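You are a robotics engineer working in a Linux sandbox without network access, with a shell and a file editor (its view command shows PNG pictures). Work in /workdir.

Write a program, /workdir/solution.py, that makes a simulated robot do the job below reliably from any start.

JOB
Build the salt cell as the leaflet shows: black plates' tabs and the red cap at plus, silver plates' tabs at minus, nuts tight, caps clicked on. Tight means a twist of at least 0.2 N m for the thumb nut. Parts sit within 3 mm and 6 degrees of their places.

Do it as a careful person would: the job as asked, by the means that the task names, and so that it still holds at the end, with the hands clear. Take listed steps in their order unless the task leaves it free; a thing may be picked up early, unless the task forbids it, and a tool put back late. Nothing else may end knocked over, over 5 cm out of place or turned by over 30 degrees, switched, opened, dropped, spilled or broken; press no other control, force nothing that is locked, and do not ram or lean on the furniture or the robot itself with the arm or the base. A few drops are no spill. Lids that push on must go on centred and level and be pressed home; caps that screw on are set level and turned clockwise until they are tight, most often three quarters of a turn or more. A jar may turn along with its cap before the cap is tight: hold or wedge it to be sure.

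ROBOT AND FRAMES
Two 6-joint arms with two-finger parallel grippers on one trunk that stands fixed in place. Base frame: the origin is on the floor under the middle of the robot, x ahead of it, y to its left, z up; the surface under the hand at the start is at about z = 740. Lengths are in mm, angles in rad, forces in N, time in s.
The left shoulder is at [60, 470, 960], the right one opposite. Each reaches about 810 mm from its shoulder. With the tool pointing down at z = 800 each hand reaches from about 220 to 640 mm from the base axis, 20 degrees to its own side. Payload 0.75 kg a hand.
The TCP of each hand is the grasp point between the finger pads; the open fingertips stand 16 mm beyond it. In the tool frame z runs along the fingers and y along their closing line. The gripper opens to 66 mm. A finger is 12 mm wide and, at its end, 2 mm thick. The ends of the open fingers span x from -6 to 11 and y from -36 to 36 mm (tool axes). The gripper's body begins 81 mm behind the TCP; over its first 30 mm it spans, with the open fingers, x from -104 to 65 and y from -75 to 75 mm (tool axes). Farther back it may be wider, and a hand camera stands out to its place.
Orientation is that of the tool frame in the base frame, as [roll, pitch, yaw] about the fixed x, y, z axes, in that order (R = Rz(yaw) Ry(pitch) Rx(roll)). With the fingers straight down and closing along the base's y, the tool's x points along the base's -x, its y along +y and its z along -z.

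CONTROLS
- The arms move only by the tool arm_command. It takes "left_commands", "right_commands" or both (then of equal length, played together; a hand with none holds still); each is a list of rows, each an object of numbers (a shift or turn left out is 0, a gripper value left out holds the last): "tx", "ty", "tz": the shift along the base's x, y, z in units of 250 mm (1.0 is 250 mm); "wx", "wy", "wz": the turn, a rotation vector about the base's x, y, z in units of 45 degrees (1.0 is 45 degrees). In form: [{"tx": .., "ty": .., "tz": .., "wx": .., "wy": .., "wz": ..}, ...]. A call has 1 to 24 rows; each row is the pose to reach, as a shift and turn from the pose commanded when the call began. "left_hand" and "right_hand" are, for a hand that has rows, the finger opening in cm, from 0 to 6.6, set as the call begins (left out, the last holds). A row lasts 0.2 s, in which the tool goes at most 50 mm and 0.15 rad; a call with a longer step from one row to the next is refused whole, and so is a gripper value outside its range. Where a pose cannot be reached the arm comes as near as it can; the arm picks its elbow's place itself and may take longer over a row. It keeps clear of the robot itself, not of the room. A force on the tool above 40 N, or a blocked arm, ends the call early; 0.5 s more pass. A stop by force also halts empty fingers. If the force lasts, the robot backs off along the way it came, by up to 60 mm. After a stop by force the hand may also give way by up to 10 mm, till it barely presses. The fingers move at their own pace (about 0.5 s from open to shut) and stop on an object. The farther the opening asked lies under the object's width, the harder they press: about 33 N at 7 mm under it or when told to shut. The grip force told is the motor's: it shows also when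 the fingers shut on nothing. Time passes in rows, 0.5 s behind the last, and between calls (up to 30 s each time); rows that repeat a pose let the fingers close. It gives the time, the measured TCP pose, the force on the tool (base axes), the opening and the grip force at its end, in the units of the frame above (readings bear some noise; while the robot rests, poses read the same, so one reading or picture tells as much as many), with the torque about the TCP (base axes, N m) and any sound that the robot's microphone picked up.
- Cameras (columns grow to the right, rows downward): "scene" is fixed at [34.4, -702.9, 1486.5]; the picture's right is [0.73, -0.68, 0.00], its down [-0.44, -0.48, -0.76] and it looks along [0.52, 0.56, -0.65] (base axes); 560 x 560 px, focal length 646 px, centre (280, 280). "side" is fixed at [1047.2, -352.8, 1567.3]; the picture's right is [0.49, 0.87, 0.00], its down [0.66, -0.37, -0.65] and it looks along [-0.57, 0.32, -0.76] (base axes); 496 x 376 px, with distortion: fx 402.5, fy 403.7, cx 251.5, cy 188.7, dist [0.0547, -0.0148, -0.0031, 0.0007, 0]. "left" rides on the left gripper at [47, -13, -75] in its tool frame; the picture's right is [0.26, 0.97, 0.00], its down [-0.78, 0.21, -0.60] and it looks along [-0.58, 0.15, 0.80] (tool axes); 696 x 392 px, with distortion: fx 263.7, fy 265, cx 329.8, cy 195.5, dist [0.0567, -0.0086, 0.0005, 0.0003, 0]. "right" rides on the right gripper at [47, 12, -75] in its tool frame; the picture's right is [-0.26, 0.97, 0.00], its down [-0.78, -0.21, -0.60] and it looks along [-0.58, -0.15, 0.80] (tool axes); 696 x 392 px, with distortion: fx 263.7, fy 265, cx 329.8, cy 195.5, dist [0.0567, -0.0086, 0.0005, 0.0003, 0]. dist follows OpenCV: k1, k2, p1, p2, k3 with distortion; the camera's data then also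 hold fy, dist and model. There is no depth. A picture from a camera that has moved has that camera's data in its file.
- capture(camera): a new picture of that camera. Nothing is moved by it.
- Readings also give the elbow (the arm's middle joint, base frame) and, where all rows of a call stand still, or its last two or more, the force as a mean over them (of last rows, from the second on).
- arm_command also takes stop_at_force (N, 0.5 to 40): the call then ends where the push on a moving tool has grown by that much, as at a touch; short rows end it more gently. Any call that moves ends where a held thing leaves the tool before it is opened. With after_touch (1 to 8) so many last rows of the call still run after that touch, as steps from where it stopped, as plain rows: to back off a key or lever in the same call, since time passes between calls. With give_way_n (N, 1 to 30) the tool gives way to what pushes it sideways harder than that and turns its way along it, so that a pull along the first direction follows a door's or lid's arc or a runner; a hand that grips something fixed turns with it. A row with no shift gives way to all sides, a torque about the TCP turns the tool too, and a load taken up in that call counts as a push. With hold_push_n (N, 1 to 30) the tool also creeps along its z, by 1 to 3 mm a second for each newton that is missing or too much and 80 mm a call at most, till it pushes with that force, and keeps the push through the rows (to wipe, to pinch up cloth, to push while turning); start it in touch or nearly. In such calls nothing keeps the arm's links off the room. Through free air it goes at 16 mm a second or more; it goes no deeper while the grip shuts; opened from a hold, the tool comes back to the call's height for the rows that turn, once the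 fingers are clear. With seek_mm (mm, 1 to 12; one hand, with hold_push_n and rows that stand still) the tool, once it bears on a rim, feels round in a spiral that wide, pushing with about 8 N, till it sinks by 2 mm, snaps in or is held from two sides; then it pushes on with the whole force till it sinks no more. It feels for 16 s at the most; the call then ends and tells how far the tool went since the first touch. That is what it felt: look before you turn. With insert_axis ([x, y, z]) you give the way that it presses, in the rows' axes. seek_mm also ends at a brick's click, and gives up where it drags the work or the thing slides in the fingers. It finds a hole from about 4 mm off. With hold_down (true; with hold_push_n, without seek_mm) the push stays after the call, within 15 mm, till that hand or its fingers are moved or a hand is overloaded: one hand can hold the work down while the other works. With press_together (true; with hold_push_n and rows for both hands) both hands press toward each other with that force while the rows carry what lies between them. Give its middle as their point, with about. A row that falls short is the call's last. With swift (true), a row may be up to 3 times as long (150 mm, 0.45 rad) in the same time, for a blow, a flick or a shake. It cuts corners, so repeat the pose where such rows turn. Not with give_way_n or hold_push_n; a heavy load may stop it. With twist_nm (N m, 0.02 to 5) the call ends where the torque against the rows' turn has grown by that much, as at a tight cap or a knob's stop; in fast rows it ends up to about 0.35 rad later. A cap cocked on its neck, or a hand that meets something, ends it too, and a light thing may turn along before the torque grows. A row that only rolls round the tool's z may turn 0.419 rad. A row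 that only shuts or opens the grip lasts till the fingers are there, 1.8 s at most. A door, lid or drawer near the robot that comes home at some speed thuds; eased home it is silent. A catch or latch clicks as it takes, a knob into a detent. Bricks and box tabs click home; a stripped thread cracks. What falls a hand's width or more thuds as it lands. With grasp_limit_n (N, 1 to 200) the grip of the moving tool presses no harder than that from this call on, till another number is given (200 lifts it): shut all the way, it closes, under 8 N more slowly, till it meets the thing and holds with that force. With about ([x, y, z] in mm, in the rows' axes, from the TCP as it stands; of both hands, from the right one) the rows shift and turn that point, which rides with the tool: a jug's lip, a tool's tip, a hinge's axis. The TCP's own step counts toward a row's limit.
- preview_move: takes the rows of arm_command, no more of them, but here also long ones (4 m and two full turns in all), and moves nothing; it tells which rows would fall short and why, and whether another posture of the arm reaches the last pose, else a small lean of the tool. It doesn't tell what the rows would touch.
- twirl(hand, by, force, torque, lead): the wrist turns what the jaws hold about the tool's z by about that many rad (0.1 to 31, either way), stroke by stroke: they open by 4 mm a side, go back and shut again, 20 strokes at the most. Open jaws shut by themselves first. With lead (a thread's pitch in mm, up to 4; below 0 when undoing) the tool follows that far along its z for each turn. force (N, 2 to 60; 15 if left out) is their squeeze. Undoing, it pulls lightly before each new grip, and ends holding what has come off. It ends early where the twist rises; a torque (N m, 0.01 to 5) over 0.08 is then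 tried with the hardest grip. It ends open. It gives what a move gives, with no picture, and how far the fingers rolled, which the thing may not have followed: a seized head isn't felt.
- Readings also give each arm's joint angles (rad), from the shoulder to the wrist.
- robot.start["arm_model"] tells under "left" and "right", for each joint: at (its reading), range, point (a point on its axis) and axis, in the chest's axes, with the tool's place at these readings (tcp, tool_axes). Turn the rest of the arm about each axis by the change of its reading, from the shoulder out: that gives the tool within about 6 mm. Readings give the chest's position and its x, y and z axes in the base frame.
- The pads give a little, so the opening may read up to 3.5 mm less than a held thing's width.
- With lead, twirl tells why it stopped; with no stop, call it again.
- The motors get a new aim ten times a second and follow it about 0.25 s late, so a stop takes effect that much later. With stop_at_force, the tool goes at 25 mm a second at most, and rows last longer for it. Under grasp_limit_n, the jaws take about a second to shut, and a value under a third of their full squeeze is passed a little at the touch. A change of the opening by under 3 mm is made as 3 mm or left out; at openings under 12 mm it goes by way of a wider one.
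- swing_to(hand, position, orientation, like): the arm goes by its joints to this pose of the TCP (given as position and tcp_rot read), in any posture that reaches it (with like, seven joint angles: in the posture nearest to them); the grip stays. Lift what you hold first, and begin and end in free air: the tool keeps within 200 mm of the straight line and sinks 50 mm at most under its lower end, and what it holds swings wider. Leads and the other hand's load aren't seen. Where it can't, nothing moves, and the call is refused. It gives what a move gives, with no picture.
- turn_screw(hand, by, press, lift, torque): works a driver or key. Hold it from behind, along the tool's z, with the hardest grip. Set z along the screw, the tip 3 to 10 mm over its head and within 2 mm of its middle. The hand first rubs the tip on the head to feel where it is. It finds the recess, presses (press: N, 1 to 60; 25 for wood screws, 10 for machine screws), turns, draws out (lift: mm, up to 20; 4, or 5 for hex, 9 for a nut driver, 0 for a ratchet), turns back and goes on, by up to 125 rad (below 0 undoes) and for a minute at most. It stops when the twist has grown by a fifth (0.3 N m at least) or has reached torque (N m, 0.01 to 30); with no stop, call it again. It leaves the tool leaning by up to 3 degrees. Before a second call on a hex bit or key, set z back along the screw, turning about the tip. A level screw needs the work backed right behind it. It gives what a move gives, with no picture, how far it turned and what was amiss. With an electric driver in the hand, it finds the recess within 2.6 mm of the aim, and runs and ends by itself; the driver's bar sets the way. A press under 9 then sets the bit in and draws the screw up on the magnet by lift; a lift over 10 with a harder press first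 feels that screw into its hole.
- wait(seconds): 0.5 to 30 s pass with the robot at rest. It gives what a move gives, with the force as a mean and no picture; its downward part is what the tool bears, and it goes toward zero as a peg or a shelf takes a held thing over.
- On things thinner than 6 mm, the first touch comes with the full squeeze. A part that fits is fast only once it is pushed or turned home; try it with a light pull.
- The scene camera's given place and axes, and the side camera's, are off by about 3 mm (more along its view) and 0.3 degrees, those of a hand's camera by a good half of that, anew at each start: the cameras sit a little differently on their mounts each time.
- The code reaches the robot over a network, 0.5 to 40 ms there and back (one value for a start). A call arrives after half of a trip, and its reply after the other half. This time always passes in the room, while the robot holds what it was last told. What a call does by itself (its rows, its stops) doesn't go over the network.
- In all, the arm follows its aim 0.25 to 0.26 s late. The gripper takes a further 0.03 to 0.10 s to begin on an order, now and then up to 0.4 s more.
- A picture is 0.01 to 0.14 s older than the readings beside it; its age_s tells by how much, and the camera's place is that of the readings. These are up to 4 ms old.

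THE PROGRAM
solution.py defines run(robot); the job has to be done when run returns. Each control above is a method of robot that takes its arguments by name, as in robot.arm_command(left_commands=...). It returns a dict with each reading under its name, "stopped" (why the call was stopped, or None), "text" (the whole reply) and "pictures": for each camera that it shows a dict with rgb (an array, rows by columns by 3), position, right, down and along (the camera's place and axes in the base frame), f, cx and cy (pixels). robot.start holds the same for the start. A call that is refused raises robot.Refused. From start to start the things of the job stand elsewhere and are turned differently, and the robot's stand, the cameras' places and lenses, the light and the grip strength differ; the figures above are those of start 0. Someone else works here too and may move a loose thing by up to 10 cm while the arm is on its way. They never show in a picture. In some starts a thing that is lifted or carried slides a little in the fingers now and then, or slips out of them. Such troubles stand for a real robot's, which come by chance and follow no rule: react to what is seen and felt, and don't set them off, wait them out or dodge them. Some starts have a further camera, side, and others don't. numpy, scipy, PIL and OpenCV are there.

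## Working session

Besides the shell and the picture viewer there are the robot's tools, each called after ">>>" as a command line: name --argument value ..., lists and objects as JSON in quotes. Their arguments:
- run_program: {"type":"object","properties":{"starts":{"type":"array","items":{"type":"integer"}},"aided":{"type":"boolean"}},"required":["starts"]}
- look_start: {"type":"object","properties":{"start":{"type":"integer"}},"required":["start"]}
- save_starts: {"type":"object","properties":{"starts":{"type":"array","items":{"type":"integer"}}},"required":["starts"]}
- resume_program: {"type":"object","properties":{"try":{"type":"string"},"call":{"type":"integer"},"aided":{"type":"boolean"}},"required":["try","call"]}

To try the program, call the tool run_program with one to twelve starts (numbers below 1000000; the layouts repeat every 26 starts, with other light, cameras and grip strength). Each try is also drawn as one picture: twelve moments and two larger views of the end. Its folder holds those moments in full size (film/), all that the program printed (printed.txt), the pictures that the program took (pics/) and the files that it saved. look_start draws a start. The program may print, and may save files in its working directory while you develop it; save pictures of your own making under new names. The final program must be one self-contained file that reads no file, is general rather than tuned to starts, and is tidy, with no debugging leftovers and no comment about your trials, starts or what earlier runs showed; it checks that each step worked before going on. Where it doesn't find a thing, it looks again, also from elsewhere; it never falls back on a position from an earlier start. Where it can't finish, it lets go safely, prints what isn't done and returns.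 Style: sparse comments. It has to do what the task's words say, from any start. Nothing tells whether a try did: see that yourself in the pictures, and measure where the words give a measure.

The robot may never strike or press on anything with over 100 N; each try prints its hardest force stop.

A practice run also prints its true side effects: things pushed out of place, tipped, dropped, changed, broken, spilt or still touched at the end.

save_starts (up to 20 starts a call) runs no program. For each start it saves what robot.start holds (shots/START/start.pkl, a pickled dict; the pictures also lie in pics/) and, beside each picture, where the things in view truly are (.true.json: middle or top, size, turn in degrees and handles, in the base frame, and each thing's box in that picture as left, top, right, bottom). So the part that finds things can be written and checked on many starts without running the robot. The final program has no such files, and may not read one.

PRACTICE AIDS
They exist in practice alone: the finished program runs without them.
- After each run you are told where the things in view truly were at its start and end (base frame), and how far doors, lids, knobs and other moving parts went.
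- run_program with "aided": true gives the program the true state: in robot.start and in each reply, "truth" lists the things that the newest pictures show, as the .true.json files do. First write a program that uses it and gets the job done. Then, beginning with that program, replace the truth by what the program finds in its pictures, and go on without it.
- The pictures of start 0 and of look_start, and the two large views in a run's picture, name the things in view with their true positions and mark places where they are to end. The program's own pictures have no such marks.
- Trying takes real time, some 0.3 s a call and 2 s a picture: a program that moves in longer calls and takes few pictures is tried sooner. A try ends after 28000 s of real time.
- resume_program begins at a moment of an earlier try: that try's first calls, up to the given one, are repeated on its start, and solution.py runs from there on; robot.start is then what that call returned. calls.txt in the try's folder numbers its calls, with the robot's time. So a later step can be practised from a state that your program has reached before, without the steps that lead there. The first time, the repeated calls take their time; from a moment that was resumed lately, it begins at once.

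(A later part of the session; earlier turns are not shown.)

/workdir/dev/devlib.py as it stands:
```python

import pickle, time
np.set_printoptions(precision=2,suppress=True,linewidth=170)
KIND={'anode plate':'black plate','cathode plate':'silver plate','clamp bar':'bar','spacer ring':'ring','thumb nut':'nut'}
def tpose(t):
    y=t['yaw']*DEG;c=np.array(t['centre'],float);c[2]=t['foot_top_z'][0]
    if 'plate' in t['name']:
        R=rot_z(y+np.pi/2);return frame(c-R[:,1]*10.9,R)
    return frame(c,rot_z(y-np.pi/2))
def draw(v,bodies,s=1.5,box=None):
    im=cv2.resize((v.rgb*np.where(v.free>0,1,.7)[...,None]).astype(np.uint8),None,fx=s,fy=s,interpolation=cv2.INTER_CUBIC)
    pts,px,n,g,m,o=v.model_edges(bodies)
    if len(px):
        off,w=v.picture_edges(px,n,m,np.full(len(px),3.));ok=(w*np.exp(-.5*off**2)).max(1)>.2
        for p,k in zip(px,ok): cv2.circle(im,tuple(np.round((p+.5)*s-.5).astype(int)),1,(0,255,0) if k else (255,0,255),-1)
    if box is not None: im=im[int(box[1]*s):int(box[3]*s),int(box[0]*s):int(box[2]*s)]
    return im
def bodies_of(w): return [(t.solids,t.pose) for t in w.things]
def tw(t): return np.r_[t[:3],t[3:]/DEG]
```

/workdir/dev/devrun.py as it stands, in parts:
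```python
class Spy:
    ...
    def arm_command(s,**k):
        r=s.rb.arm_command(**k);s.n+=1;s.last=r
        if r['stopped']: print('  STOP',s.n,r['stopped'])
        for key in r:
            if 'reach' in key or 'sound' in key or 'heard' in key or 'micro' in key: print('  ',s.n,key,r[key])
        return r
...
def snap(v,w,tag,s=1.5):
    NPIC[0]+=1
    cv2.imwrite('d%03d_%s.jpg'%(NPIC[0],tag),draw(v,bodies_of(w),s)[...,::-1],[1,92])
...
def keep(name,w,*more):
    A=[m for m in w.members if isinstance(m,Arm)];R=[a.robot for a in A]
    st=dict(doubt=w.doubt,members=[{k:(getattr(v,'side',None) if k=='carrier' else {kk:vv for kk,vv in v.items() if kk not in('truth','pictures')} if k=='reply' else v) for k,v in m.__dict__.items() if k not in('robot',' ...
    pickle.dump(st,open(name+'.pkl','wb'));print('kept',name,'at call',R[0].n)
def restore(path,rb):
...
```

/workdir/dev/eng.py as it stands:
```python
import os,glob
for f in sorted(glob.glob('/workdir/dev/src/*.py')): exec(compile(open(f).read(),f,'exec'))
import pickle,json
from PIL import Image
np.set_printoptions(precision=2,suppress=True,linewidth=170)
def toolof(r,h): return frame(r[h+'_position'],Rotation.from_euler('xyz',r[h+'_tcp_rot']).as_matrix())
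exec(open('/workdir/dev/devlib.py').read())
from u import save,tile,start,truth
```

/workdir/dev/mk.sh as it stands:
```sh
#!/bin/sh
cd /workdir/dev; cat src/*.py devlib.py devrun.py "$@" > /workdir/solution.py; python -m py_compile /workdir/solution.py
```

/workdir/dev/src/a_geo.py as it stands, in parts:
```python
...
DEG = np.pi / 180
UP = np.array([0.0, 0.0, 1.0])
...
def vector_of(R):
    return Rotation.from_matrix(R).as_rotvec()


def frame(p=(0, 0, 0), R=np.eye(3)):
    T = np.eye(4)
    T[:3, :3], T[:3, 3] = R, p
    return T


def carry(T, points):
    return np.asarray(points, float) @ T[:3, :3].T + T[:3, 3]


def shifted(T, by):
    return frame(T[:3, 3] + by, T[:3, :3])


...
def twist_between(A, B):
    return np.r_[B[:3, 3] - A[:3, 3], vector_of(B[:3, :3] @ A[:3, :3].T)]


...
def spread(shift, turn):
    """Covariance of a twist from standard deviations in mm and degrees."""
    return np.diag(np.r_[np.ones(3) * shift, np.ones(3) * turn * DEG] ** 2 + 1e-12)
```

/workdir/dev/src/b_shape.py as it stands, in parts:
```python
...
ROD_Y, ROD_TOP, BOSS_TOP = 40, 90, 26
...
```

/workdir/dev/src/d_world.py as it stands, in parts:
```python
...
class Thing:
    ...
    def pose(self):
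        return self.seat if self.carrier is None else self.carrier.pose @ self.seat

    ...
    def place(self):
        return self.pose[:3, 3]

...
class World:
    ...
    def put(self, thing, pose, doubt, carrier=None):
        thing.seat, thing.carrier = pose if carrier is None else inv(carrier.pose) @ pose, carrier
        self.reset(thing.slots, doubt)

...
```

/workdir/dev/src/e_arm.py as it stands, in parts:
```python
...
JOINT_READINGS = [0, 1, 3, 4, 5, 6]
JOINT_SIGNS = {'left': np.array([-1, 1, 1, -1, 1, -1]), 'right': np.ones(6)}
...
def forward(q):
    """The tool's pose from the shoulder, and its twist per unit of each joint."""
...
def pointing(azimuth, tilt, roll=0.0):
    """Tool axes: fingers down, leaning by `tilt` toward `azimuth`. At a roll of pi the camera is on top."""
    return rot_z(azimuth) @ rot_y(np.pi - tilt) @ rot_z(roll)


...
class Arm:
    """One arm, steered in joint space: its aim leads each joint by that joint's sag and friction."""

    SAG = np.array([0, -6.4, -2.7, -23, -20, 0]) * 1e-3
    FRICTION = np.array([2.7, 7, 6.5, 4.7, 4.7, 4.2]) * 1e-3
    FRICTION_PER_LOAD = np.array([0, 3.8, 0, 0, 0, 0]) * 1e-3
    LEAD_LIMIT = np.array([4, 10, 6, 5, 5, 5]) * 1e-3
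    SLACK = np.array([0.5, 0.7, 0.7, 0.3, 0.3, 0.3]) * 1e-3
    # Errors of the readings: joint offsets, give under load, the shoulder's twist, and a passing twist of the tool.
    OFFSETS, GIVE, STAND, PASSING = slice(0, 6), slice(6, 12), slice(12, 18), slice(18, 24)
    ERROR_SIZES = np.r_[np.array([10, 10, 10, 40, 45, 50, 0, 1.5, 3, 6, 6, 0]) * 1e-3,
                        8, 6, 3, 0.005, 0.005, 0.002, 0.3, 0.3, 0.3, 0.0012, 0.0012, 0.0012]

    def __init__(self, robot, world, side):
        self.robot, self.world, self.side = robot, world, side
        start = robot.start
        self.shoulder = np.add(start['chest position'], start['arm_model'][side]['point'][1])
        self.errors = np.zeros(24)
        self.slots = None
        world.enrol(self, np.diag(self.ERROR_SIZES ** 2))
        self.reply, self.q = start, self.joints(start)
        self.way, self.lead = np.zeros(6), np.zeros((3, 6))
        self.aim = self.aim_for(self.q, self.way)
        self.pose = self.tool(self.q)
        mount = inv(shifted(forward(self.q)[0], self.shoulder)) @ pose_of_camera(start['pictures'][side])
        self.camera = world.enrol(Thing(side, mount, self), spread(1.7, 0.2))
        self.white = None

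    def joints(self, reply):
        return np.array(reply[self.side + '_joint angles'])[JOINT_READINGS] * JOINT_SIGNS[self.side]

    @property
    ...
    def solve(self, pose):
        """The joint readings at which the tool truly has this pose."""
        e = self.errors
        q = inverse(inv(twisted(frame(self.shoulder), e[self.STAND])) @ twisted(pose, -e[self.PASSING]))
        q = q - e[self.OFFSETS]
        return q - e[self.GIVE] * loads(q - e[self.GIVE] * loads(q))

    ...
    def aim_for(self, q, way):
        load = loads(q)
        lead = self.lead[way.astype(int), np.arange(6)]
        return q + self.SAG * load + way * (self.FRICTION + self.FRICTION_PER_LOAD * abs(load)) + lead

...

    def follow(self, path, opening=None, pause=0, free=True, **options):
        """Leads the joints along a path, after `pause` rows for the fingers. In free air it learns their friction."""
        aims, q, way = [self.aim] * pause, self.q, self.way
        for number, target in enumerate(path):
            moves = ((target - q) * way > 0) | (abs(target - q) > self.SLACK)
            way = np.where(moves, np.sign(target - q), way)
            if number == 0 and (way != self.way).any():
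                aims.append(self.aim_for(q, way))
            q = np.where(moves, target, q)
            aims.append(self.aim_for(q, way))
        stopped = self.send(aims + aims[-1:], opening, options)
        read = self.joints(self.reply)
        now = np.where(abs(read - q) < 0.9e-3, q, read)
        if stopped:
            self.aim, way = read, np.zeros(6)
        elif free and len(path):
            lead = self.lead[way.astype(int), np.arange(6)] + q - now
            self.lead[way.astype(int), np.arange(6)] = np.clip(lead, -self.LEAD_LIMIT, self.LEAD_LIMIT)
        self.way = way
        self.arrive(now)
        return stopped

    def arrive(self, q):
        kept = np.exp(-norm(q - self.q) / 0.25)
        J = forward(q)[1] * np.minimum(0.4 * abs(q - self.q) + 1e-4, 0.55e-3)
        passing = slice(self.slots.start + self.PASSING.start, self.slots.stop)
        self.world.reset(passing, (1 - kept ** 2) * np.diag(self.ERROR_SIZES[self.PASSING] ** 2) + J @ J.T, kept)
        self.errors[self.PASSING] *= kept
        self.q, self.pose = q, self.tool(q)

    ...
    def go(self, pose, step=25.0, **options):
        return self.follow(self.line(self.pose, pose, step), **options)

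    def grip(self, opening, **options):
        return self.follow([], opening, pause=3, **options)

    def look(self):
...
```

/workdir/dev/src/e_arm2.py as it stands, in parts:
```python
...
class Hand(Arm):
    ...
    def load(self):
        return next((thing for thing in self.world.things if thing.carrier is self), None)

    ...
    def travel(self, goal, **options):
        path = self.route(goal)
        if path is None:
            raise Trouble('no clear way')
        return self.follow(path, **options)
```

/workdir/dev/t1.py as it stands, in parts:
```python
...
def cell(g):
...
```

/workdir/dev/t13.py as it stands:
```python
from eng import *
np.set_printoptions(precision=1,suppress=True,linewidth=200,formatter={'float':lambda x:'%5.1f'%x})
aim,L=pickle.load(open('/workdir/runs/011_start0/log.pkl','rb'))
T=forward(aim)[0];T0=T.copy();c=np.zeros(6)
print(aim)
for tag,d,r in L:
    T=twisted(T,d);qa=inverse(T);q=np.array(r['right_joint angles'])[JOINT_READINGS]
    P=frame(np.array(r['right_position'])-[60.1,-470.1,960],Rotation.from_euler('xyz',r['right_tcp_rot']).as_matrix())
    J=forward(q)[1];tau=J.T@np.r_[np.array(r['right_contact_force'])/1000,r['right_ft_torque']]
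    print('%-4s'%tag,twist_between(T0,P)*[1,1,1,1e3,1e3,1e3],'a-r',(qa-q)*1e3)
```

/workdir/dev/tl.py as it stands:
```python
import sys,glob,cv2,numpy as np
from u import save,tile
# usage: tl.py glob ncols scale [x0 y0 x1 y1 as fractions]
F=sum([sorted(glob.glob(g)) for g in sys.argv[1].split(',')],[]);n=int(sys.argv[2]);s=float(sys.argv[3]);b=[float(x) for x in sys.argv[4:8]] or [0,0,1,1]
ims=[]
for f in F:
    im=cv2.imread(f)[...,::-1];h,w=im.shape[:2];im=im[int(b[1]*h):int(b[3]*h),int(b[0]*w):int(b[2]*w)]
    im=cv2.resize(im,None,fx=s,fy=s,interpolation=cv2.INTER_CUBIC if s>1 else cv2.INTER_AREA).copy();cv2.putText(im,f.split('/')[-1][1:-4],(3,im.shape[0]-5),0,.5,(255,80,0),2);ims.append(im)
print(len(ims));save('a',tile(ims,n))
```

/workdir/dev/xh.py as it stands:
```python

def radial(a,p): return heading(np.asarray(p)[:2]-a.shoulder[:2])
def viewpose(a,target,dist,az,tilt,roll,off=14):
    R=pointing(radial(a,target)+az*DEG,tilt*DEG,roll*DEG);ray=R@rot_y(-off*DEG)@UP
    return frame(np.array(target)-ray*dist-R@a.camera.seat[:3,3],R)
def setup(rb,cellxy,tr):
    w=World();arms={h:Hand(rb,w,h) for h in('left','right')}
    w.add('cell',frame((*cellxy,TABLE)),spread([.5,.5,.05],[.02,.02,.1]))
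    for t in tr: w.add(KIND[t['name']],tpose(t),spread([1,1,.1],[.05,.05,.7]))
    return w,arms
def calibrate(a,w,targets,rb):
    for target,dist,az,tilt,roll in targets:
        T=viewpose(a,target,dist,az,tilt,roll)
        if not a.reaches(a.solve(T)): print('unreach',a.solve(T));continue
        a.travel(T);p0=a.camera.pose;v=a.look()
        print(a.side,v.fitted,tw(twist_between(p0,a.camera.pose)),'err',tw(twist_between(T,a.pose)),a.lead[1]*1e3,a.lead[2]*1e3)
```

>>> resume_program --try "007_start0" --call 20

```text
start 0: the program ran to its end; ended at 150 s after 83 calls; force stops 0; side effects: none; picture: runs/011_start0/film.png
truly, at the start (base frame, mm): anode plate middle [658.0, 278.0, 755.0], turned 163.0 degrees; spacer ring middle [442.0, 304.0, 744.0], turned -94.0 degrees; spacer ring middle [468.0, -301.0, 744.0], turned 27.0 degrees; cathode plate middle [588.0, -279.0, 755.0], turned -172.0 degrees; spacer ring middle [323.0, -66.0, 744.0], turned 165.0 degrees; spacer ring middle [652.0, -59.0, 744.0], turned 40.0 degrees; anode plate middle [634.0, 201.0, 755.0], turned 163.0 degrees; spacer ring middle [562.0, 433.0, 744.0], turned 125.0 degrees; spacer ring middle [362.0, -323.0, 744.0], turned 5.0 degrees; cathode plate middle [599.0, -358.0, 755.0], turned -172.0 degrees; spacer ring middle [463.0, 146.0, 744.0], turned -97.0 degrees; spacer ring middle [359.0, -393.0, 744.0], turned 49.0 degrees; anode plate middle [611.0, 125.0, 755.0], turned 163.0 degrees; clamp bar middle [600.0, -439.0, 758.0], turned 8.0 degrees; thumb nut middle [425.0, -116.0, 747.0], turned -53.0 degrees; thumb nut middle [445.0, -197.0, 747.0], turned 143.0 degrees
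truly, at the end (base frame, mm): anode plate middle [658.0, 278.0, 755.0], turned 163.0 degrees; spacer ring middle [442.0, 304.0, 744.0], turned -94.0 degrees; spacer ring middle [468.0, -301.0, 744.0], turned 27.0 degrees; cathode plate middle [588.0, -279.0, 755.0], turned -172.0 degrees; spacer ring middle [323.0, -66.0, 744.0], turned 165.0 degrees; spacer ring middle [652.0, -59.0, 744.0], turned 40.0 degrees; anode plate middle [634.0, 201.0, 755.0], turned 163.0 degrees; spacer ring middle [562.0, 433.0, 744.0], turned 125.0 degrees; spacer ring middle [362.0, -323.0, 744.0], turned 5.0 degrees; cathode plate middle [599.0, -358.0, 755.0], turned -172.0 degrees; spacer ring middle [463.0, 146.0, 744.0], turned -97.0 degrees; spacer ring middle [359.0, -393.0, 744.0], turned 49.0 degrees; anode plate middle [611.0, 125.0, 755.0], turned 163.0 degrees; clamp bar middle [600.0, -439.0, 758.0], turned 8.0 degrees; thumb nut middle [425.0, -116.0, 747.0], turned -53.0 degrees; thumb nut middle [445.0, -197.0, 747.0], turned 143.0 degrees
[ -3.52  13.64 -15.     0.02   0.04  -0.03]
t: 92.3
left_position: [200.6, 619.2, 997.0]
left_tcp_rot: [3.135, 0.007, -2.358]
left_contact_force: [-0.2, 0.4, -0.5]
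left_ft_torque: [-0.02, 0.01, 0.02]
left_gripper_width: 65.9
left_finger_force: 0.0
left_joint angles: [-0.808, -0.499, 0.0, 2.255, -0.007, 1.379, -0.023]
left_elbow: [-3.0, 404.0, 1251.9]
right_position: [552.4, -138.3, 858.5]
right_tcp_rot: [3.032, -0.583, 0.422]
right_contact_force: [16.2, 14.4, -4.4]
right_ft_torque: [-0.09, 0.23, -0.17]
right_gripper_width: 65.9
right_finger_force: 0.1
right_joint angles: [0.675, 0.639, 0.0, 1.424, -0.457, 0.585, -2.536]
right_elbow: [237.0, -327.9, 1165.0]
right joints allow a turn about the tool's z of: [5.585, -0.524]
chest position: [0.1, -0.1, 960.0]
chest axes: [[1.0, 0.0, 0.0], [0.0, 1.0, 0.0], [0.0, 0.0, 1.0]]
```

```bash
cd /workdir/dev; cat ../runs/011_start0/printed.txt; sed -i 's/010_/011_/' t13.py; python t13.py | cut -c1-170 | grep -v '^out'
```

```text
[ -3.52  13.64 -15.     0.02   0.04  -0.03]
t: 92.3
left_position: [200.6, 619.2, 997.0]
left_tcp_rot: [3.135, 0.007, -2.358]
left_contact_force: [-0.2, 0.4, -0.5]
left_ft_torque: [-0.02, 0.01, 0.02]
left_gripper_width: 65.9
left_finger_force: 0.0
left_joint angles: [-0.808, -0.499, 0.0, 2.255, -0.007, 1.379, -0.023]
left_elbow: [-3.0, 404.0, 1251.9]
right_position: [552.4, -138.3, 858.5]
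right_tcp_rot: [3.032, -0.583, 0.422]
right_contact_force: [16.2, 14.4, -4.4]
right_ft_torque: [-0.09, 0.23, -0.17]
right_gripper_width: 65.9
right_finger_force: 0.1
right_joint angles: [0.675, 0.639, 0.0, 1.424, -0.457, 0.585, -2.536]
right_elbow: [237.0, -327.9, 1165.0]
right joints allow a turn about the tool's z of: [5.585, -0.524]
chest position: [0.1, -0.1, 960.0]
chest axes: [[1.0, 0.0, 0.0], [0.0, 1.0, 0.0], [0.0, 0.0, 1.0]]
[  0.7   0.6   1.4  -0.5   0.6  -2.5]
one  [ -2.5   0.5 -21.4 -16.8  30.6  -0.3] a-r [ -1.1 -39.6   7.9  -5.6  -2.6   0.1]
one  [ -2.8   0.1 -22.0 -20.0  33.5   0.5] a-r [ -1.1 -39.6   5.9  -9.6  -2.6   7.1]
one  [ -2.6  -0.6 -23.2 -17.5  30.3  -3.9] a-r [ -1.1 -41.6   2.9  -2.6   2.4  -4.9]
one  [ -3.5  -1.0 -24.2 -19.7  39.1  -1.7] a-r [ -0.1 -42.6   4.9 -12.6  -2.6   7.1]
one  [ -4.0  -1.0 -25.1 -21.2  36.3  -3.5] a-r [ -1.1 -41.6  -1.1  -4.6  -0.6  -2.9]
one  [ -5.7  -1.8 -27.9 -23.5  37.4  -0.6] a-r [ -1.1 -41.6 -11.1   0.4   7.4  -6.9]
one  [ -2.9  -0.6 -23.9 -18.3  32.1  -4.9] a-r [ -1.1 -41.6   0.9  -0.6   4.4  -6.9]
one  [ -2.1   1.2 -23.1 -11.4  30.8  -3.9] a-r [ -1.1 -42.6   7.9  -7.6   6.4  -2.9]
one  [ -1.4   2.4 -22.0 -16.0  30.9  -4.7] a-r [ -3.1 -48.6  18.9  -7.6  -6.6  -2.9]
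one  [ -2.7   0.3 -25.5 -22.2  34.7  -5.6] a-r [ -3.1 -48.6   9.9   2.4  -2.6 -11.9]
one  [ -2.4  -0.9 -27.2 -19.2  33.9  -3.9] a-r [ -0.1 -48.6   2.9  -0.6   7.4  -7.9]
one  [ -1.0  -2.2 -26.4 -20.8  35.4  -1.5] a-r [  3.9 -48.6   5.9  -7.6   4.4   6.1]
one  [ -3.8  -3.1 -29.6 -23.3  43.0  -2.9] a-r [  3.9 -48.6  -2.1  -9.6   6.4   6.1]
one  [ -2.3  -0.6 -25.3 -22.0  38.1  -1.5] a-r [ -0.1 -48.6   9.9 -11.6  -2.6   7.1]
one  [ -3.2  -1.8 -28.1 -21.2  36.3   0.5] a-r [  1.9 -48.6  -1.1  -4.6   7.4   0.1]
one  [ -4.5  -1.2 -29.3 -21.3  38.4  -0.9] a-r [ -1.1 -46.6  -6.1  -2.6   9.4  -4.9]
one  [ -4.7  -1.3 -29.5 -22.1  40.3  -0.9] a-r [ -1.1 -46.6  -6.1  -4.6  11.4  -2.9]
one  [ -4.4  -0.7 -27.7 -22.0  38.1  -4.4] a-r [ -3.1 -46.6  -1.1   2.4   2.4 -11.9]
one  [ -4.3  -1.5 -27.6 -27.1  41.3  -1.7] a-r [ -1.1 -46.6   0.9  -7.6  -4.6   2.1]
one  [ -4.0  -1.4 -26.7 -24.0  42.7  -3.4] a-r [ -1.1 -46.6   2.9 -11.6  -6.6   4.1]
rep  [ -6.2  -2.8 -28.7 -28.8  44.9  -1.7] a-r [ -1.1 -42.6  -8.1  -5.6   0.4   0.1]
rep  [ -4.9  -1.1 -26.0 -24.3  39.2  -2.6] a-r [ -3.1 -42.6  -1.1  -5.6  -2.6  -0.9]
rep  [ -4.2  -0.1 -24.3 -24.2  34.9  -1.7] a-r [ -3.1 -41.6   2.9  -0.6  -2.6  -2.9]
rep  [ -1.3  -2.0 -22.8 -20.4  34.4   0.5] a-r [  3.9 -41.6   7.9 -12.6  -0.6  14.1]
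rep  [ -4.2  -2.3 -26.0 -27.4  37.8   0.1] a-r [ -0.1 -41.6  -4.1  -4.6   0.4   4.1]
rep  [ -4.5   0.9 -24.5 -19.9  31.4  -0.0] a-r [ -5.1 -41.6  -2.1   2.4   6.4  -9.9]
rep  [ -3.0   2.8 -21.0 -17.7  34.6  -1.7] a-r [ -7.1 -42.6  14.9 -11.6  -9.6   2.1]
rep  [ -4.7  -1.2 -26.6 -25.8  36.3   0.7] a-r [ -3.1 -42.6  -4.1   0.4   2.4  -2.9]
rep  [ -4.5   0.3 -25.4 -16.6  36.1  -0.6] a-r [ -3.1 -42.6  -1.1  -9.6   4.4   0.1]
rep  [ -3.2   1.0 -23.2 -19.1  29.5  -0.0] a-r [ -5.1 -42.6   4.9   0.4   2.4  -6.9]
rep  [ -3.2  -0.2 -24.1 -23.4  33.1  -1.8] a-r [ -3.1 -42.6   5.9  -2.6  -2.6  -0.9]
rep  [ -2.9  -1.2 -25.0 -21.9  33.7   1.4] a-r [ -0.1 -42.6   0.9  -4.6   4.4   2.1]
rep  [ -3.8  -1.4 -25.6 -21.2  38.5  -3.9] a-r [ -1.1 -42.6   0.9  -5.6  -0.6  -0.9]
rep  [ -2.8  -0.7 -24.3 -19.1  31.7  -3.5] a-r [ -1.1 -42.6   0.9  -2.6   2.4  -2.9]
rep  [ -2.6  -0.3 -22.9 -20.0  33.5  -1.5] a-r [ -1.1 -41.6   5.9  -4.6  -0.6  -0.9]
rep  [ -2.2   0.5 -21.7 -16.8  32.8  -4.7] a-r [ -1.1 -42.6  11.9  -7.6  -6.6  -0.9]
rep  [ -1.8  -0.1 -22.8 -19.2  31.7   2.5] a-r [ -0.1 -42.6   7.9  -7.6   0.4   6.1]
rep  [ -4.2  -0.0 -25.7 -15.9  38.6   0.6] a-r [ -1.1 -42.6   0.9 -12.6   4.4   4.1]
rep  [ -2.2  -0.8 -24.3 -17.6  32.4  -0.3] a-r [ -0.1 -42.6   4.9  -4.6   4.4   0.1]
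rep  [ -3.9  -3.0 -28.5 -19.1  41.6   1.4] a-r [  3.9 -44.6  -8.1 -11.6  11.4   7.1]
back [ -4.2  -1.9 -32.6 -22.6  43.3  -1.3] a-r [ -0.1 -53.6  -2.1  -4.6   9.4  -4.9]
back [ -5.2  -2.7 -32.5 -24.9  44.5  -3.4] a-r [ -0.1 -49.6  -8.1  -2.6   7.4  -4.9]
back [ -3.5  -1.8 -30.2 -24.9  44.5  -2.4] a-r [ -0.1 -53.6   4.9 -11.6   0.4   4.1]
back [ -3.7   0.5 -31.8 -28.6  42.8  -4.3] a-r [ -5.1 -60.6  11.9  -0.6  -4.6  -6.9]
back [ -3.9   1.0 -32.0 -26.4  43.8  -0.6] a-r [ -5.1 -58.6   9.9  -4.6   0.4  -2.9]
back [ -5.1  -0.3 -32.6 -24.2  44.8  -0.9] a-r [ -3.1 -55.6  -1.1  -5.6   4.4  -4.9]
back [ -6.3  -0.9 -33.0 -27.9  40.9   0.7] a-r [ -5.1 -51.6  -9.1   7.4   9.4 -14.9]
back [ -4.8  -0.2 -33.7 -24.0  42.7  -4.4] a-r [ -3.1 -58.6  -1.1   4.4   7.4 -14.9]
back [ -4.6  -0.2 -33.1 -23.3  43.0  -3.9] a-r [ -3.1 -56.6   2.9  -2.6   6.4  -9.9]
back [ -3.3  -0.0 -30.6 -30.3  44.2  -2.8] a-r [ -3.1 -58.6  12.9  -9.6  -7.6   4.1]
back [ -3.1   0.5 -30.2 -26.8  44.7  -2.6] a-r [ -1.1 -58.6  16.9 -11.6  -7.6   6.1]
back [ -4.2  -1.8 -30.9 -21.0  44.1  -4.2] a-r [ -0.1 -51.6   0.9  -9.6   4.4  -0.9]
back [ -2.9  -1.0 -32.7 -24.1  44.8  -3.9] a-r [ -0.1 -58.6   5.9  -9.6   4.4   0.1]
back [ -4.8  -3.1 -31.3 -29.4  40.2  -0.4] a-r [ -0.1 -48.6  -9.1   2.4   7.4  -4.9]
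back [ -4.7  -1.5 -29.8 -23.7  41.7  -1.4] a-r [ -1.1 -49.6  -2.1  -4.6   4.4  -2.9]
back [ -5.1  -2.4 -32.1 -24.9  44.5  -1.4] a-r [ -0.1 -49.6  -8.1  -4.6   9.4  -2.9]
back [ -4.9  -2.8 -31.4 -24.1  42.6   1.6] a-r [  1.9 -48.6  -9.1  -5.6  11.4   2.1]
back [ -4.5  -1.8 -30.6 -28.6  40.6  -2.9] a-r [ -1.1 -51.6  -1.1   0.4   2.4  -4.9]
back [ -4.2  -2.1 -31.7 -23.3  43.0  -3.9] a-r [ -0.1 -53.6  -1.1  -4.6   6.4  -4.9]
back [ -4.8  -2.9 -31.8 -27.1  41.3  -3.7] a-r [ -0.1 -51.6  -6.1   0.4   6.4  -7.9]
```

```bash
cd /workdir/dev; python - <<'E'
import re
s=open('src/e_arm.py').read()
s=s.replace('''        return np.array(reply[self.side + '_joint angles'])[JOINT_READINGS] * JOINT_SIGNS[self.side]
''','''        """The joint readings, which are coarse, refined by the pose that is read beside them."""
        q = np.array(reply[self.side + '_joint angles'])[JOINT_READINGS] * JOINT_SIGNS[self.side]
        R = Rotation.from_euler('xyz', reply[self.side + '_tcp_rot']).as_matrix()
        T, J = forward(q)
        weight = np.array([0.007, 0.007, 0.007, 1, 1, 1])
        miss = twist_between(T, frame(reply[self.side + '_position'] - self.shoulder, R))
        return q + np.linalg.lstsq(np.r_[J * weight[:, None], np.eye(6)], np.r_[miss * weight, np.zeros(6)])[0]
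''')
s=s.replace('''        self.way, self.lead = np.zeros(6), np.zeros((3, 6))
''','''        self.way = np.zeros(6)
''')
s=s.replace('''        lead = self.lead[way.astype(int), np.arange(6)]
''','').replace(''' * abs(load)) + lead''',''' * abs(load))''').replace('''    LEAD_LIMIT = np.array([4, 10, 6, 5, 5, 5]) * 1e-3
''','')
a=s.index('        read = self.joints(self.reply)');b=s.index('        return stopped',a)
s=s[:a]+'''        self.way = way
        self.arrive(stopped)
'''+s[b:]
s=s.replace('pause=0, free=True, ','pause=0, ').replace(' In free air it learns their friction.','')
s=s.replace('''    def arrive(self, q):
''','''    def arrive(self, stopped=None):
        q = self.joints(self.reply)
        if stopped:
            self.aim, self.way = q, np.zeros(6)
''').replace('1e-4, 0.55e-3)','1e-4, 0.2e-3)')
open('src/e_arm.py','w').write(s)
E
sed -i 's/,a.lead\[1\]\*1e3,a.lead\[2\]\*1e3//' xh.py
cat > t14.py <<'E'
from eng import *
aim,L=pickle.load(open('/workdir/runs/011_start0/log.pkl','rb'))
E=[]
for tag,d,r in L:
    q=np.array(r['right_joint angles'])[JOINT_READINGS]
    P=frame(np.array(r['right_position'])-[60.1,-470.1,960],Rotation.from_euler('xyz',r['right_tcp_rot']).as_matrix())
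    E.append(twist_between(forward(q)[0],P)*[1,1,1,1e3,1e3,1e3])
print(np.mean(E,0),np.std(E,0))
E
python t14.py; cat eng.py; grep -n "def \|^class " src/e_arm.py | head -50
```

```text
[-0.22  0.11  0.03  0.11  1.08 -0.62] [0.32 0.34 0.43 0.96 1.11 0.97]
import os,glob
for f in sorted(glob.glob('/workdir/dev/src/*.py')): exec(compile(open(f).read(),f,'exec'))
import pickle,json
from PIL import Image
np.set_printoptions(precision=2,suppress=True,linewidth=170)
def toolof(r,h): return frame(r[h+'_position'],Rotation.from_euler('xyz',r[h+'_tcp_rot']).as_matrix())
exec(open('/workdir/dev/devlib.py').read())
from u import save,tile,start,truth
16:def forward(q):
31:def inverse(pose):
41:def loads(q):
50:def pointing(azimuth, tilt, roll=0.0):
55:def between(A, B, count):
60:def pose_of_camera(picture):
65:class Arm:
77:    def __init__(self, robot, world, side):
92:    def joints(self, reply):
102:    def opening(self):
105:    def tool(self, q):
111:    def solve(self, pose):
118:    def reaches(self, q):
121:    def slopes(self, size):
129:    def correct(self, change):
133:    def aim_for(self, q, way):
137:    def send(self, aims, opening, options):
155:    def follow(self, path, opening=None, pause=0, **options):
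170:    def arrive(self, stopped=None):
181:    def line(self, start, end, step=25.0):
186:    def go(self, pose, step=25.0, **options):
189:    def grip(self, opening, **options):
192:    def look(self):
```

```bash
cd /workdir/dev; cat > xh2.py <<'E'

def near(w,kind,xy): return min((t for t in w.things if t.kind==kind),key=lambda t:norm(t.place[:2]-xy))
def pinch(R,height,clear=0.3):
    up=R.T@UP;tips=np.array([[-1.7,0,16.4],[8.5,0,16.4]]);low=tips[np.argmin(tips@up)]
    return low+up*(height-clear)
def F(a): return np.array(a.reply[a.side+'_contact_force'])
def servo(a,goal,tol=.6,n=6,tag='',look=True):
    for i in range(n):
        if look: v=a.look()
        G=goal();e=twist_between(a.pose,G);print('  ',tag,i,tw(e),F(a))
        if norm(e[:2])<tol and abs(e[2])<2: break
        a.follow([a.solve(G)])
    return v if look else None
def truth_of(rb,name,xy):
    ts=[t for t in rb.truth or [] if name in t['name']]
    if ts: t=min(ts,key=lambda t:norm(np.array(t['centre'][:2])-xy));return {k:t[k] for k in t if k not in('box','name','size')}
E
cat > x4.py <<'E'
def run(robot):
    rb=Spy(robot);w,arms=restore('/workdir/runs/007_start0/cal.pkl',rb);a=arms['right'];cell=w.things[0]
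    ring=near(w,'ring',(468,-301))
    R=pointing(radial(a,ring.place)-35*DEG,36*DEG,np.pi)
    G=lambda h:frame(ring.place+UP*(4+h)-R@pinch(R,4),R)
    print(a.solve(G(0)))
    a.travel(G(45),opening=32);a.look();a.go(G(14))
    v=servo(a,lambda:G(14),1.0,4,'over');snap(v,w,'over')
    a.go(G(0),step=5);v=a.look();print('down',tw(twist_between(a.pose,G(0))),F(a));snap(v,w,'down')
    a.grip(0);print(a.opening,a.reply['right_finger_force'],F(a))
    w.put(ring,ring.pose,spread([1,1,1],[2,2,.1]),a);print(ring.seat[:3,3])
    a.go(shifted(a.pose,UP*30));v=a.look();snap(v,w,'held');print(ring.seat[:3,3],vector_of(ring.pose[:3,:3])/DEG,ring.match,ring.sought,ring.place,truth_of(rb,'ring',ring.place[:2]))
    rod=lambda:carry(cell.pose,(0,-ROD_Y,ROD_TOP))
    R2=pointing(radial(a,rod())-18*DEG,36*DEG,np.pi)
    H=lambda h:frame(rod()+UP*h-R2@ring.seat[:3,3],R2)
    a.travel(H(30));v=a.look();snap(v,w,'above');a.go(H(5),step=8)
    v=servo(a,lambda:H(4),.5,8,'rod');snap(v,w,'rod');print(ring.seat[:3,3],ring.place-rod(),truth_of(rb,'ring',ring.place[:2]))
    keep('ring',w)
    r=rb.arm_command(right_commands=[{}]*3,hold_push_n=4,seek_mm=4,insert_axis=[0,0,-1]);print(r['text'][:1500]);a.reply=r;a.arrive('x')
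    v=a.look();snap(v,w,'seek');print(ring.seat[:3,3],ring.place-rod(),truth_of(rb,'ring',ring.place[:2]))
E
./mk.sh xh.py xh2.py x4.py
```

```text
(no output)
```

>>> resume_program --try "007_start0" --call 20 --aided true

```text
start 0: the program ran to its end; ended at 103 s after 33 calls; force stops 0; side effects: sc spacer1 is still touched; picture: runs/012_start0/film.png
truly, at the start (base frame, mm): anode plate middle [658.0, 278.0, 755.0], turned 163.0 degrees; spacer ring middle [442.0, 304.0, 744.0], turned -94.0 degrees; spacer ring middle [468.0, -301.0, 744.0], turned 27.0 degrees; cathode plate middle [588.0, -279.0, 755.0], turned -172.0 degrees; spacer ring middle [323.0, -66.0, 744.0], turned 165.0 degrees; spacer ring middle [652.0, -59.0, 744.0], turned 40.0 degrees; anode plate middle [634.0, 201.0, 755.0], turned 163.0 degrees; spacer ring middle [562.0, 433.0, 744.0], turned 125.0 degrees; spacer ring middle [362.0, -323.0, 744.0], turned 5.0 degrees; cathode plate middle [599.0, -358.0, 755.0], turned -172.0 degrees; spacer ring middle [463.0, 146.0, 744.0], turned -97.0 degrees; spacer ring middle [359.0, -393.0, 744.0], turned 49.0 degrees; anode plate middle [611.0, 125.0, 755.0], turned 163.0 degrees; clamp bar middle [600.0, -439.0, 758.0], turned 8.0 degrees; thumb nut middle [425.0, -116.0, 747.0], turned -53.0 degrees; thumb nut middle [445.0, -197.0, 747.0], turned 143.0 degrees
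truly, at the end (base frame, mm): anode plate middle [658.0, 278.0, 755.0], turned 163.0 degrees; spacer ring middle [442.0, 304.0, 744.0], turned -94.0 degrees; spacer ring middle [556.0, -131.0, 829.0], turned 60.0 degrees; cathode plate middle [588.0, -279.0, 755.0], turned -172.0 degrees; spacer ring middle [323.0, -66.0, 744.0], turned 165.0 degrees; spacer ring middle [652.0, -59.0, 744.0], turned 40.0 degrees; anode plate middle [634.0, 201.0, 755.0], turned 163.0 degrees; spacer ring middle [562.0, 433.0, 744.0], turned 125.0 degrees; spacer ring middle [362.0, -323.0, 744.0], turned 5.0 degrees; cathode plate middle [599.0, -358.0, 755.0], turned -172.0 degrees; spacer ring middle [463.0, 146.0, 744.0], turned -97.0 degrees; spacer ring middle [359.0, -393.0, 744.0], turned 49.0 degrees; anode plate middle [611.0, 125.0, 755.0], turned 163.0 degrees; clamp bar middle [600.0, -439.0, 758.0], turned 8.0 degrees; thumb nut middle [425.0, -116.0, 747.0], turned -53.0 degrees; thumb nut middle [445.0, -197.0, 747.0], turned 143.0 degrees
[ 0.61  0.57  2.09 -1.55  0.48 -0.99]
   over 0 [ 1.63 -0.59  2.54 -0.25 -0.17 -0.03] [-10.2  -7.2   7.4]
   over 1 [ 0.59  0.55  1.7   0.16  0.   -0.05] [-2.3 -1.5 -7.4]
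down [ 0.26  0.29 -1.05 -0.21  0.18  0.23] [-16.3  -9.4  16. ]
15.8 32.9 [-10.9  -5.8  11.6]
[-4.04 -0.71 16.59]
[-3.07 -0.2  17.19] [  0.52   0.39 -63.19] 0.8963388280155752 39 [ 469.31 -302.56  767.49] {'centre': [470.0, -303.0, 772.0], 'yaw': 29.0, 'tilt': 0, 'foot_top_z': [768.0, 776.0]}
   rod 0 [ 0.28 -2.23  0.52 -0.17 -0.15 -0.3 ] [4.3 2.8 6.3]
   rod 1 [-0.88  0.28  0.59  0.04  0.02  0.16] [12.5  9.4 -6.1]
   rod 2 [-0.46 -1.92  0.17 -0.48  0.21 -0.23] [14.9 11.6 -4.8]
   rod 3 [ 0.69 -0.56  0.95  0.11 -0.14 -0.28] [ 2.8  1.2 -7.6]
   rod 4 [-0.45  0.48  0.05 -0.08  0.11  0.23] [11.8 10.3 -4.8]
   rod 5 [-0.89  0.3  -0.73 -0.14  0.21  0.22] [-4.2 -3.4 -7.2]
   rod 6 [-1.65 -1.29 -2.13 -0.41  0.55 -0.26] [ 6.   4.3 -6.8]
   rod 7 [-0.76 -1.6   0.31 -0.46  0.15 -0.26] [-1.6 -0.8  5.1]
[-2.6  -0.08 16.98] [0.29 1.39 3.28] {'centre': [551.0, -138.0, 838.0], 'yaw': 58.0, 'tilt': 0, 'foot_top_z': [834.0, 842.0]}
kept ring at call 31
  STOP 32 stopped in row 3 (right hand): it sank and bears again, or is held from two sides; the commanded pose is now the measured one
t: 103.2
left_position: [200.6, 619.2, 997.0]
left_tcp_rot: [3.134, 0.009, -2.358]
left_contact_force: [0.5, 0.6, 0.4]
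left_mean force: [0.54, 0.53, -0.2]
left_ft_torque: [0.01, 0.02, 0.05]
left_gripper_width: 65.9
left_finger_force: 0.1
left_joint angles: [-0.808, -0.499, 0.0, 2.255, -0.007, 1.379, -0.023]
left_elbow: [-3.0, 404.0, 1251.9]
right_position: [552.0, -135.6, 836.8]
right_tcp_rot: [3.049, -0.661, 0.414]
right_contact_force: [-5.2, -3.9, 2.2]
right_mean force: [3.39, 2.71, 7.26]
right_ft_torque: [-0.13, -0.01, -0.01]
right_gripper_width: 15.8
right_finger_force: 33.2
right_joint angles: [0.681, 0.66, 0.0, 1.501, -0.637, 0.435, -2.334]
right_elbow: [238.9, -324.9, 1161.0]
right joints allow a turn about the tool's z of: [5.411, -0.698]
the right tool went since the first touch: [1.1, 4.2, -6.1]
chest position: [-0.1, -0.1, 960.0]
chest axes: [[1.0, 0.0, 0.0002], [0.0, 1.0, 0.0], [-0.0002, 0.0, 1.0]]
stopped in row 3 (right hand): it sank and bears again, or is held from two sides; the commanded pose is now the measured one
[-2.6  -0.09 17.02] [ 6.93  9.1  -5.36] {'centre': [556.0, -131.0, 829.0], 'yaw': 60.0, 'tilt': 3, 'foot_top_z': [825.0, 834.0]}
```

```bash
cd /workdir/dev; cat ../runs/012_start0/printed.txt; python tl.py '../runs/012_start0/d0*.jpg' 2 0.7 200 60 900 500
```

```text
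[ 0.61  0.57  2.09 -1.55  0.48 -0.99]
   over 0 [ 1.63 -0.59  2.54 -0.25 -0.17 -0.03] [-10.2  -7.2   7.4]
   over 1 [ 0.59  0.55  1.7   0.16  0.   -0.05] [-2.3 -1.5 -7.4]
down [ 0.26  0.29 -1.05 -0.21  0.18  0.23] [-16.3  -9.4  16. ]
15.8 32.9 [-10.9  -5.8  11.6]
[-4.04 -0.71 16.59]
[-3.07 -0.2  17.19] [  0.52   0.39 -63.19] 0.8963388280155752 39 [ 469.31 -302.56  767.49] {'centre': [470.0, -303.0, 772.0], 'yaw': 29.0, 'tilt': 0, 'foot_top_z': [768.0, 776.0]}
   rod 0 [ 0.28 -2.23  0.52 -0.17 -0.15 -0.3 ] [4.3 2.8 6.3]
   rod 1 [-0.88  0.28  0.59  0.04  0.02  0.16] [12.5  9.4 -6.1]
   rod 2 [-0.46 -1.92  0.17 -0.48  0.21 -0.23] [14.9 11.6 -4.8]
   rod 3 [ 0.69 -0.56  0.95  0.11 -0.14 -0.28] [ 2.8  1.2 -7.6]
   rod 4 [-0.45  0.48  0.05 -0.08  0.11  0.23] [11.8 10.3 -4.8]
   rod 5 [-0.89  0.3  -0.73 -0.14  0.21  0.22] [-4.2 -3.4 -7.2]
   rod 6 [-1.65 -1.29 -2.13 -0.41  0.55 -0.26] [ 6.   4.3 -6.8]
   rod 7 [-0.76 -1.6   0.31 -0.46  0.15 -0.26] [-1.6 -0.8  5.1]
[-2.6  -0.08 16.98] [0.29 1.39 3.28] {'centre': [551.0, -138.0, 838.0], 'yaw': 58.0, 'tilt': 0, 'foot_top_z': [834.0, 842.0]}
kept ring at call 31
  STOP 32 stopped in row 3 (right hand): it sank and bears again, or is held from two sides; the commanded pose is now the measured one
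t: 103.2
left_position: [200.6, 619.2, 997.0]
left_tcp_rot: [3.134, 0.009, -2.358]
left_contact_force: [0.5, 0.6, 0.4]
left_mean force: [0.54, 0.53, -0.2]
left_ft_torque: [0.01, 0.02, 0.05]
left_gripper_width: 65.9
left_finger_force: 0.1
left_joint angles: [-0.808, -0.499, 0.0, 2.255, -0.007, 1.379, -0.023]
left_elbow: [-3.0, 404.0, 1251.9]
right_position: [552.0, -135.6, 836.8]
right_tcp_rot: [3.049, -0.661, 0.414]
right_contact_force: [-5.2, -3.9, 2.2]
right_mean force: [3.39, 2.71, 7.26]
right_ft_torque: [-0.13, -0.01, -0.01]
right_gripper_width: 15.8
right_finger_force: 33.2
right_joint angles: [0.681, 0.66, 0.0, 1.501, -0.637, 0.435, -2.334]
right_elbow: [238.9, -324.9, 1161.0]
right joints allow a turn about the tool's z of: [5.411, -0.698]
the right tool went since the first touch: [1.1, 4.2, -6.1]
chest position: [-0.1, -0.1, 960.0]
chest axes: [[1.0, 0.0, 0.0002], [0.0, 1.0, 0.0], [-0.0002, 0.0, 1.0]]
stopped in row 3 (right hand): it sank and bears again, or is held from two sides; the commanded pose is now the measured one
[-2.6  -0.09 17.02] [ 6.93  9.1  -5.36] {'centre': [556.0, -131.0, 829.0], 'yaw': 60.0, 'tilt': 3, 'foot_top_z': [825.0, 834.0]}Traceback (most recent call last):
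  File "/workdir/dev/tl.py", line 8, in <module>
    im=cv2.resize(im,None,fx=s,fy=s,interpolation=cv2.INTER_CUBIC if s>1 else cv2.INTER_AREA).copy();cv2.putText(im,f.split('/')[-1][1:-4],(3,im.shape[0]-5),0,.5,(255,80,0),2);ims.append(im)
       ~~~~~~~~~~^^^^^^^^^^^^^^^^^^^^^^^^^^^^^^^^^^^^^^^^^^^^^^^^^^^^^^^^^^^^^^^^^^^^^^^^^^^^
cv2.error: OpenCV(4.12.0) /io/opencv/modules/imgproc/src/resize.cpp:4208: error: (-215:Assertion failed) !ssize.empty() in function 'resize'
```

View /workdir/v/a.png

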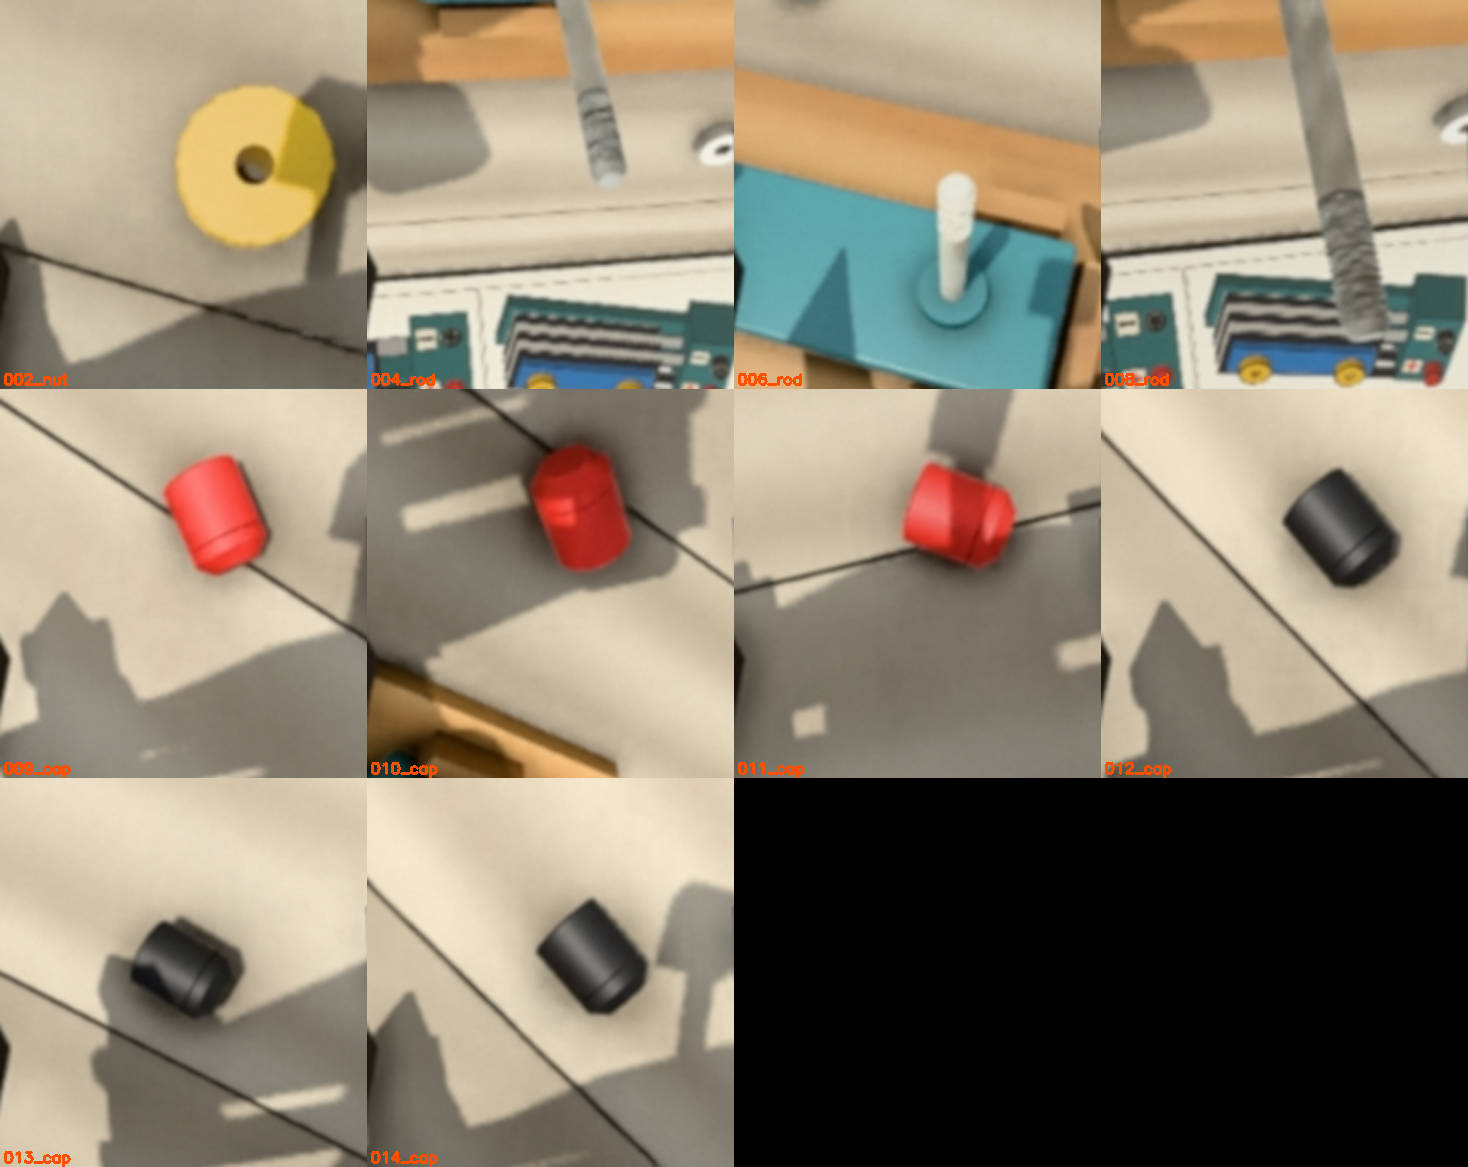

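```bash
cd /workdir/dev; cat tl.py; python tl.py '../runs/012_start0/d0*.jpg' 3 0.8 .25 .1 .8 .9
```

```text
import sys,glob,cv2,numpy as np
from u import save,tile
# usage: tl.py glob ncols scale [x0 y0 x1 y1 as fractions]
F=sum([sorted(glob.glob(g)) for g in sys.argv[1].split(',')],[]);n=int(sys.argv[2]);s=float(sys.argv[3]);b=[float(x) for x in sys.argv[4:8]] or [0,0,1,1]
ims=[]
for f in F:
    im=cv2.imread(f)[...,::-1];h,w=im.shape[:2];im=im[int(b[1]*h):int(b[3]*h),int(b[0]*w):int(b[2]*w)]
    im=cv2.resize(im,None,fx=s,fy=s,interpolation=cv2.INTER_CUBIC if s>1 else cv2.INTER_AREA).copy();cv2.putText(im,f.split('/')[-1][1:-4],(3,im.shape[0]-5),0,.5,(255,80,0),2);ims.append(im)
print(len(ims));save('a',tile(ims,n))
6
```

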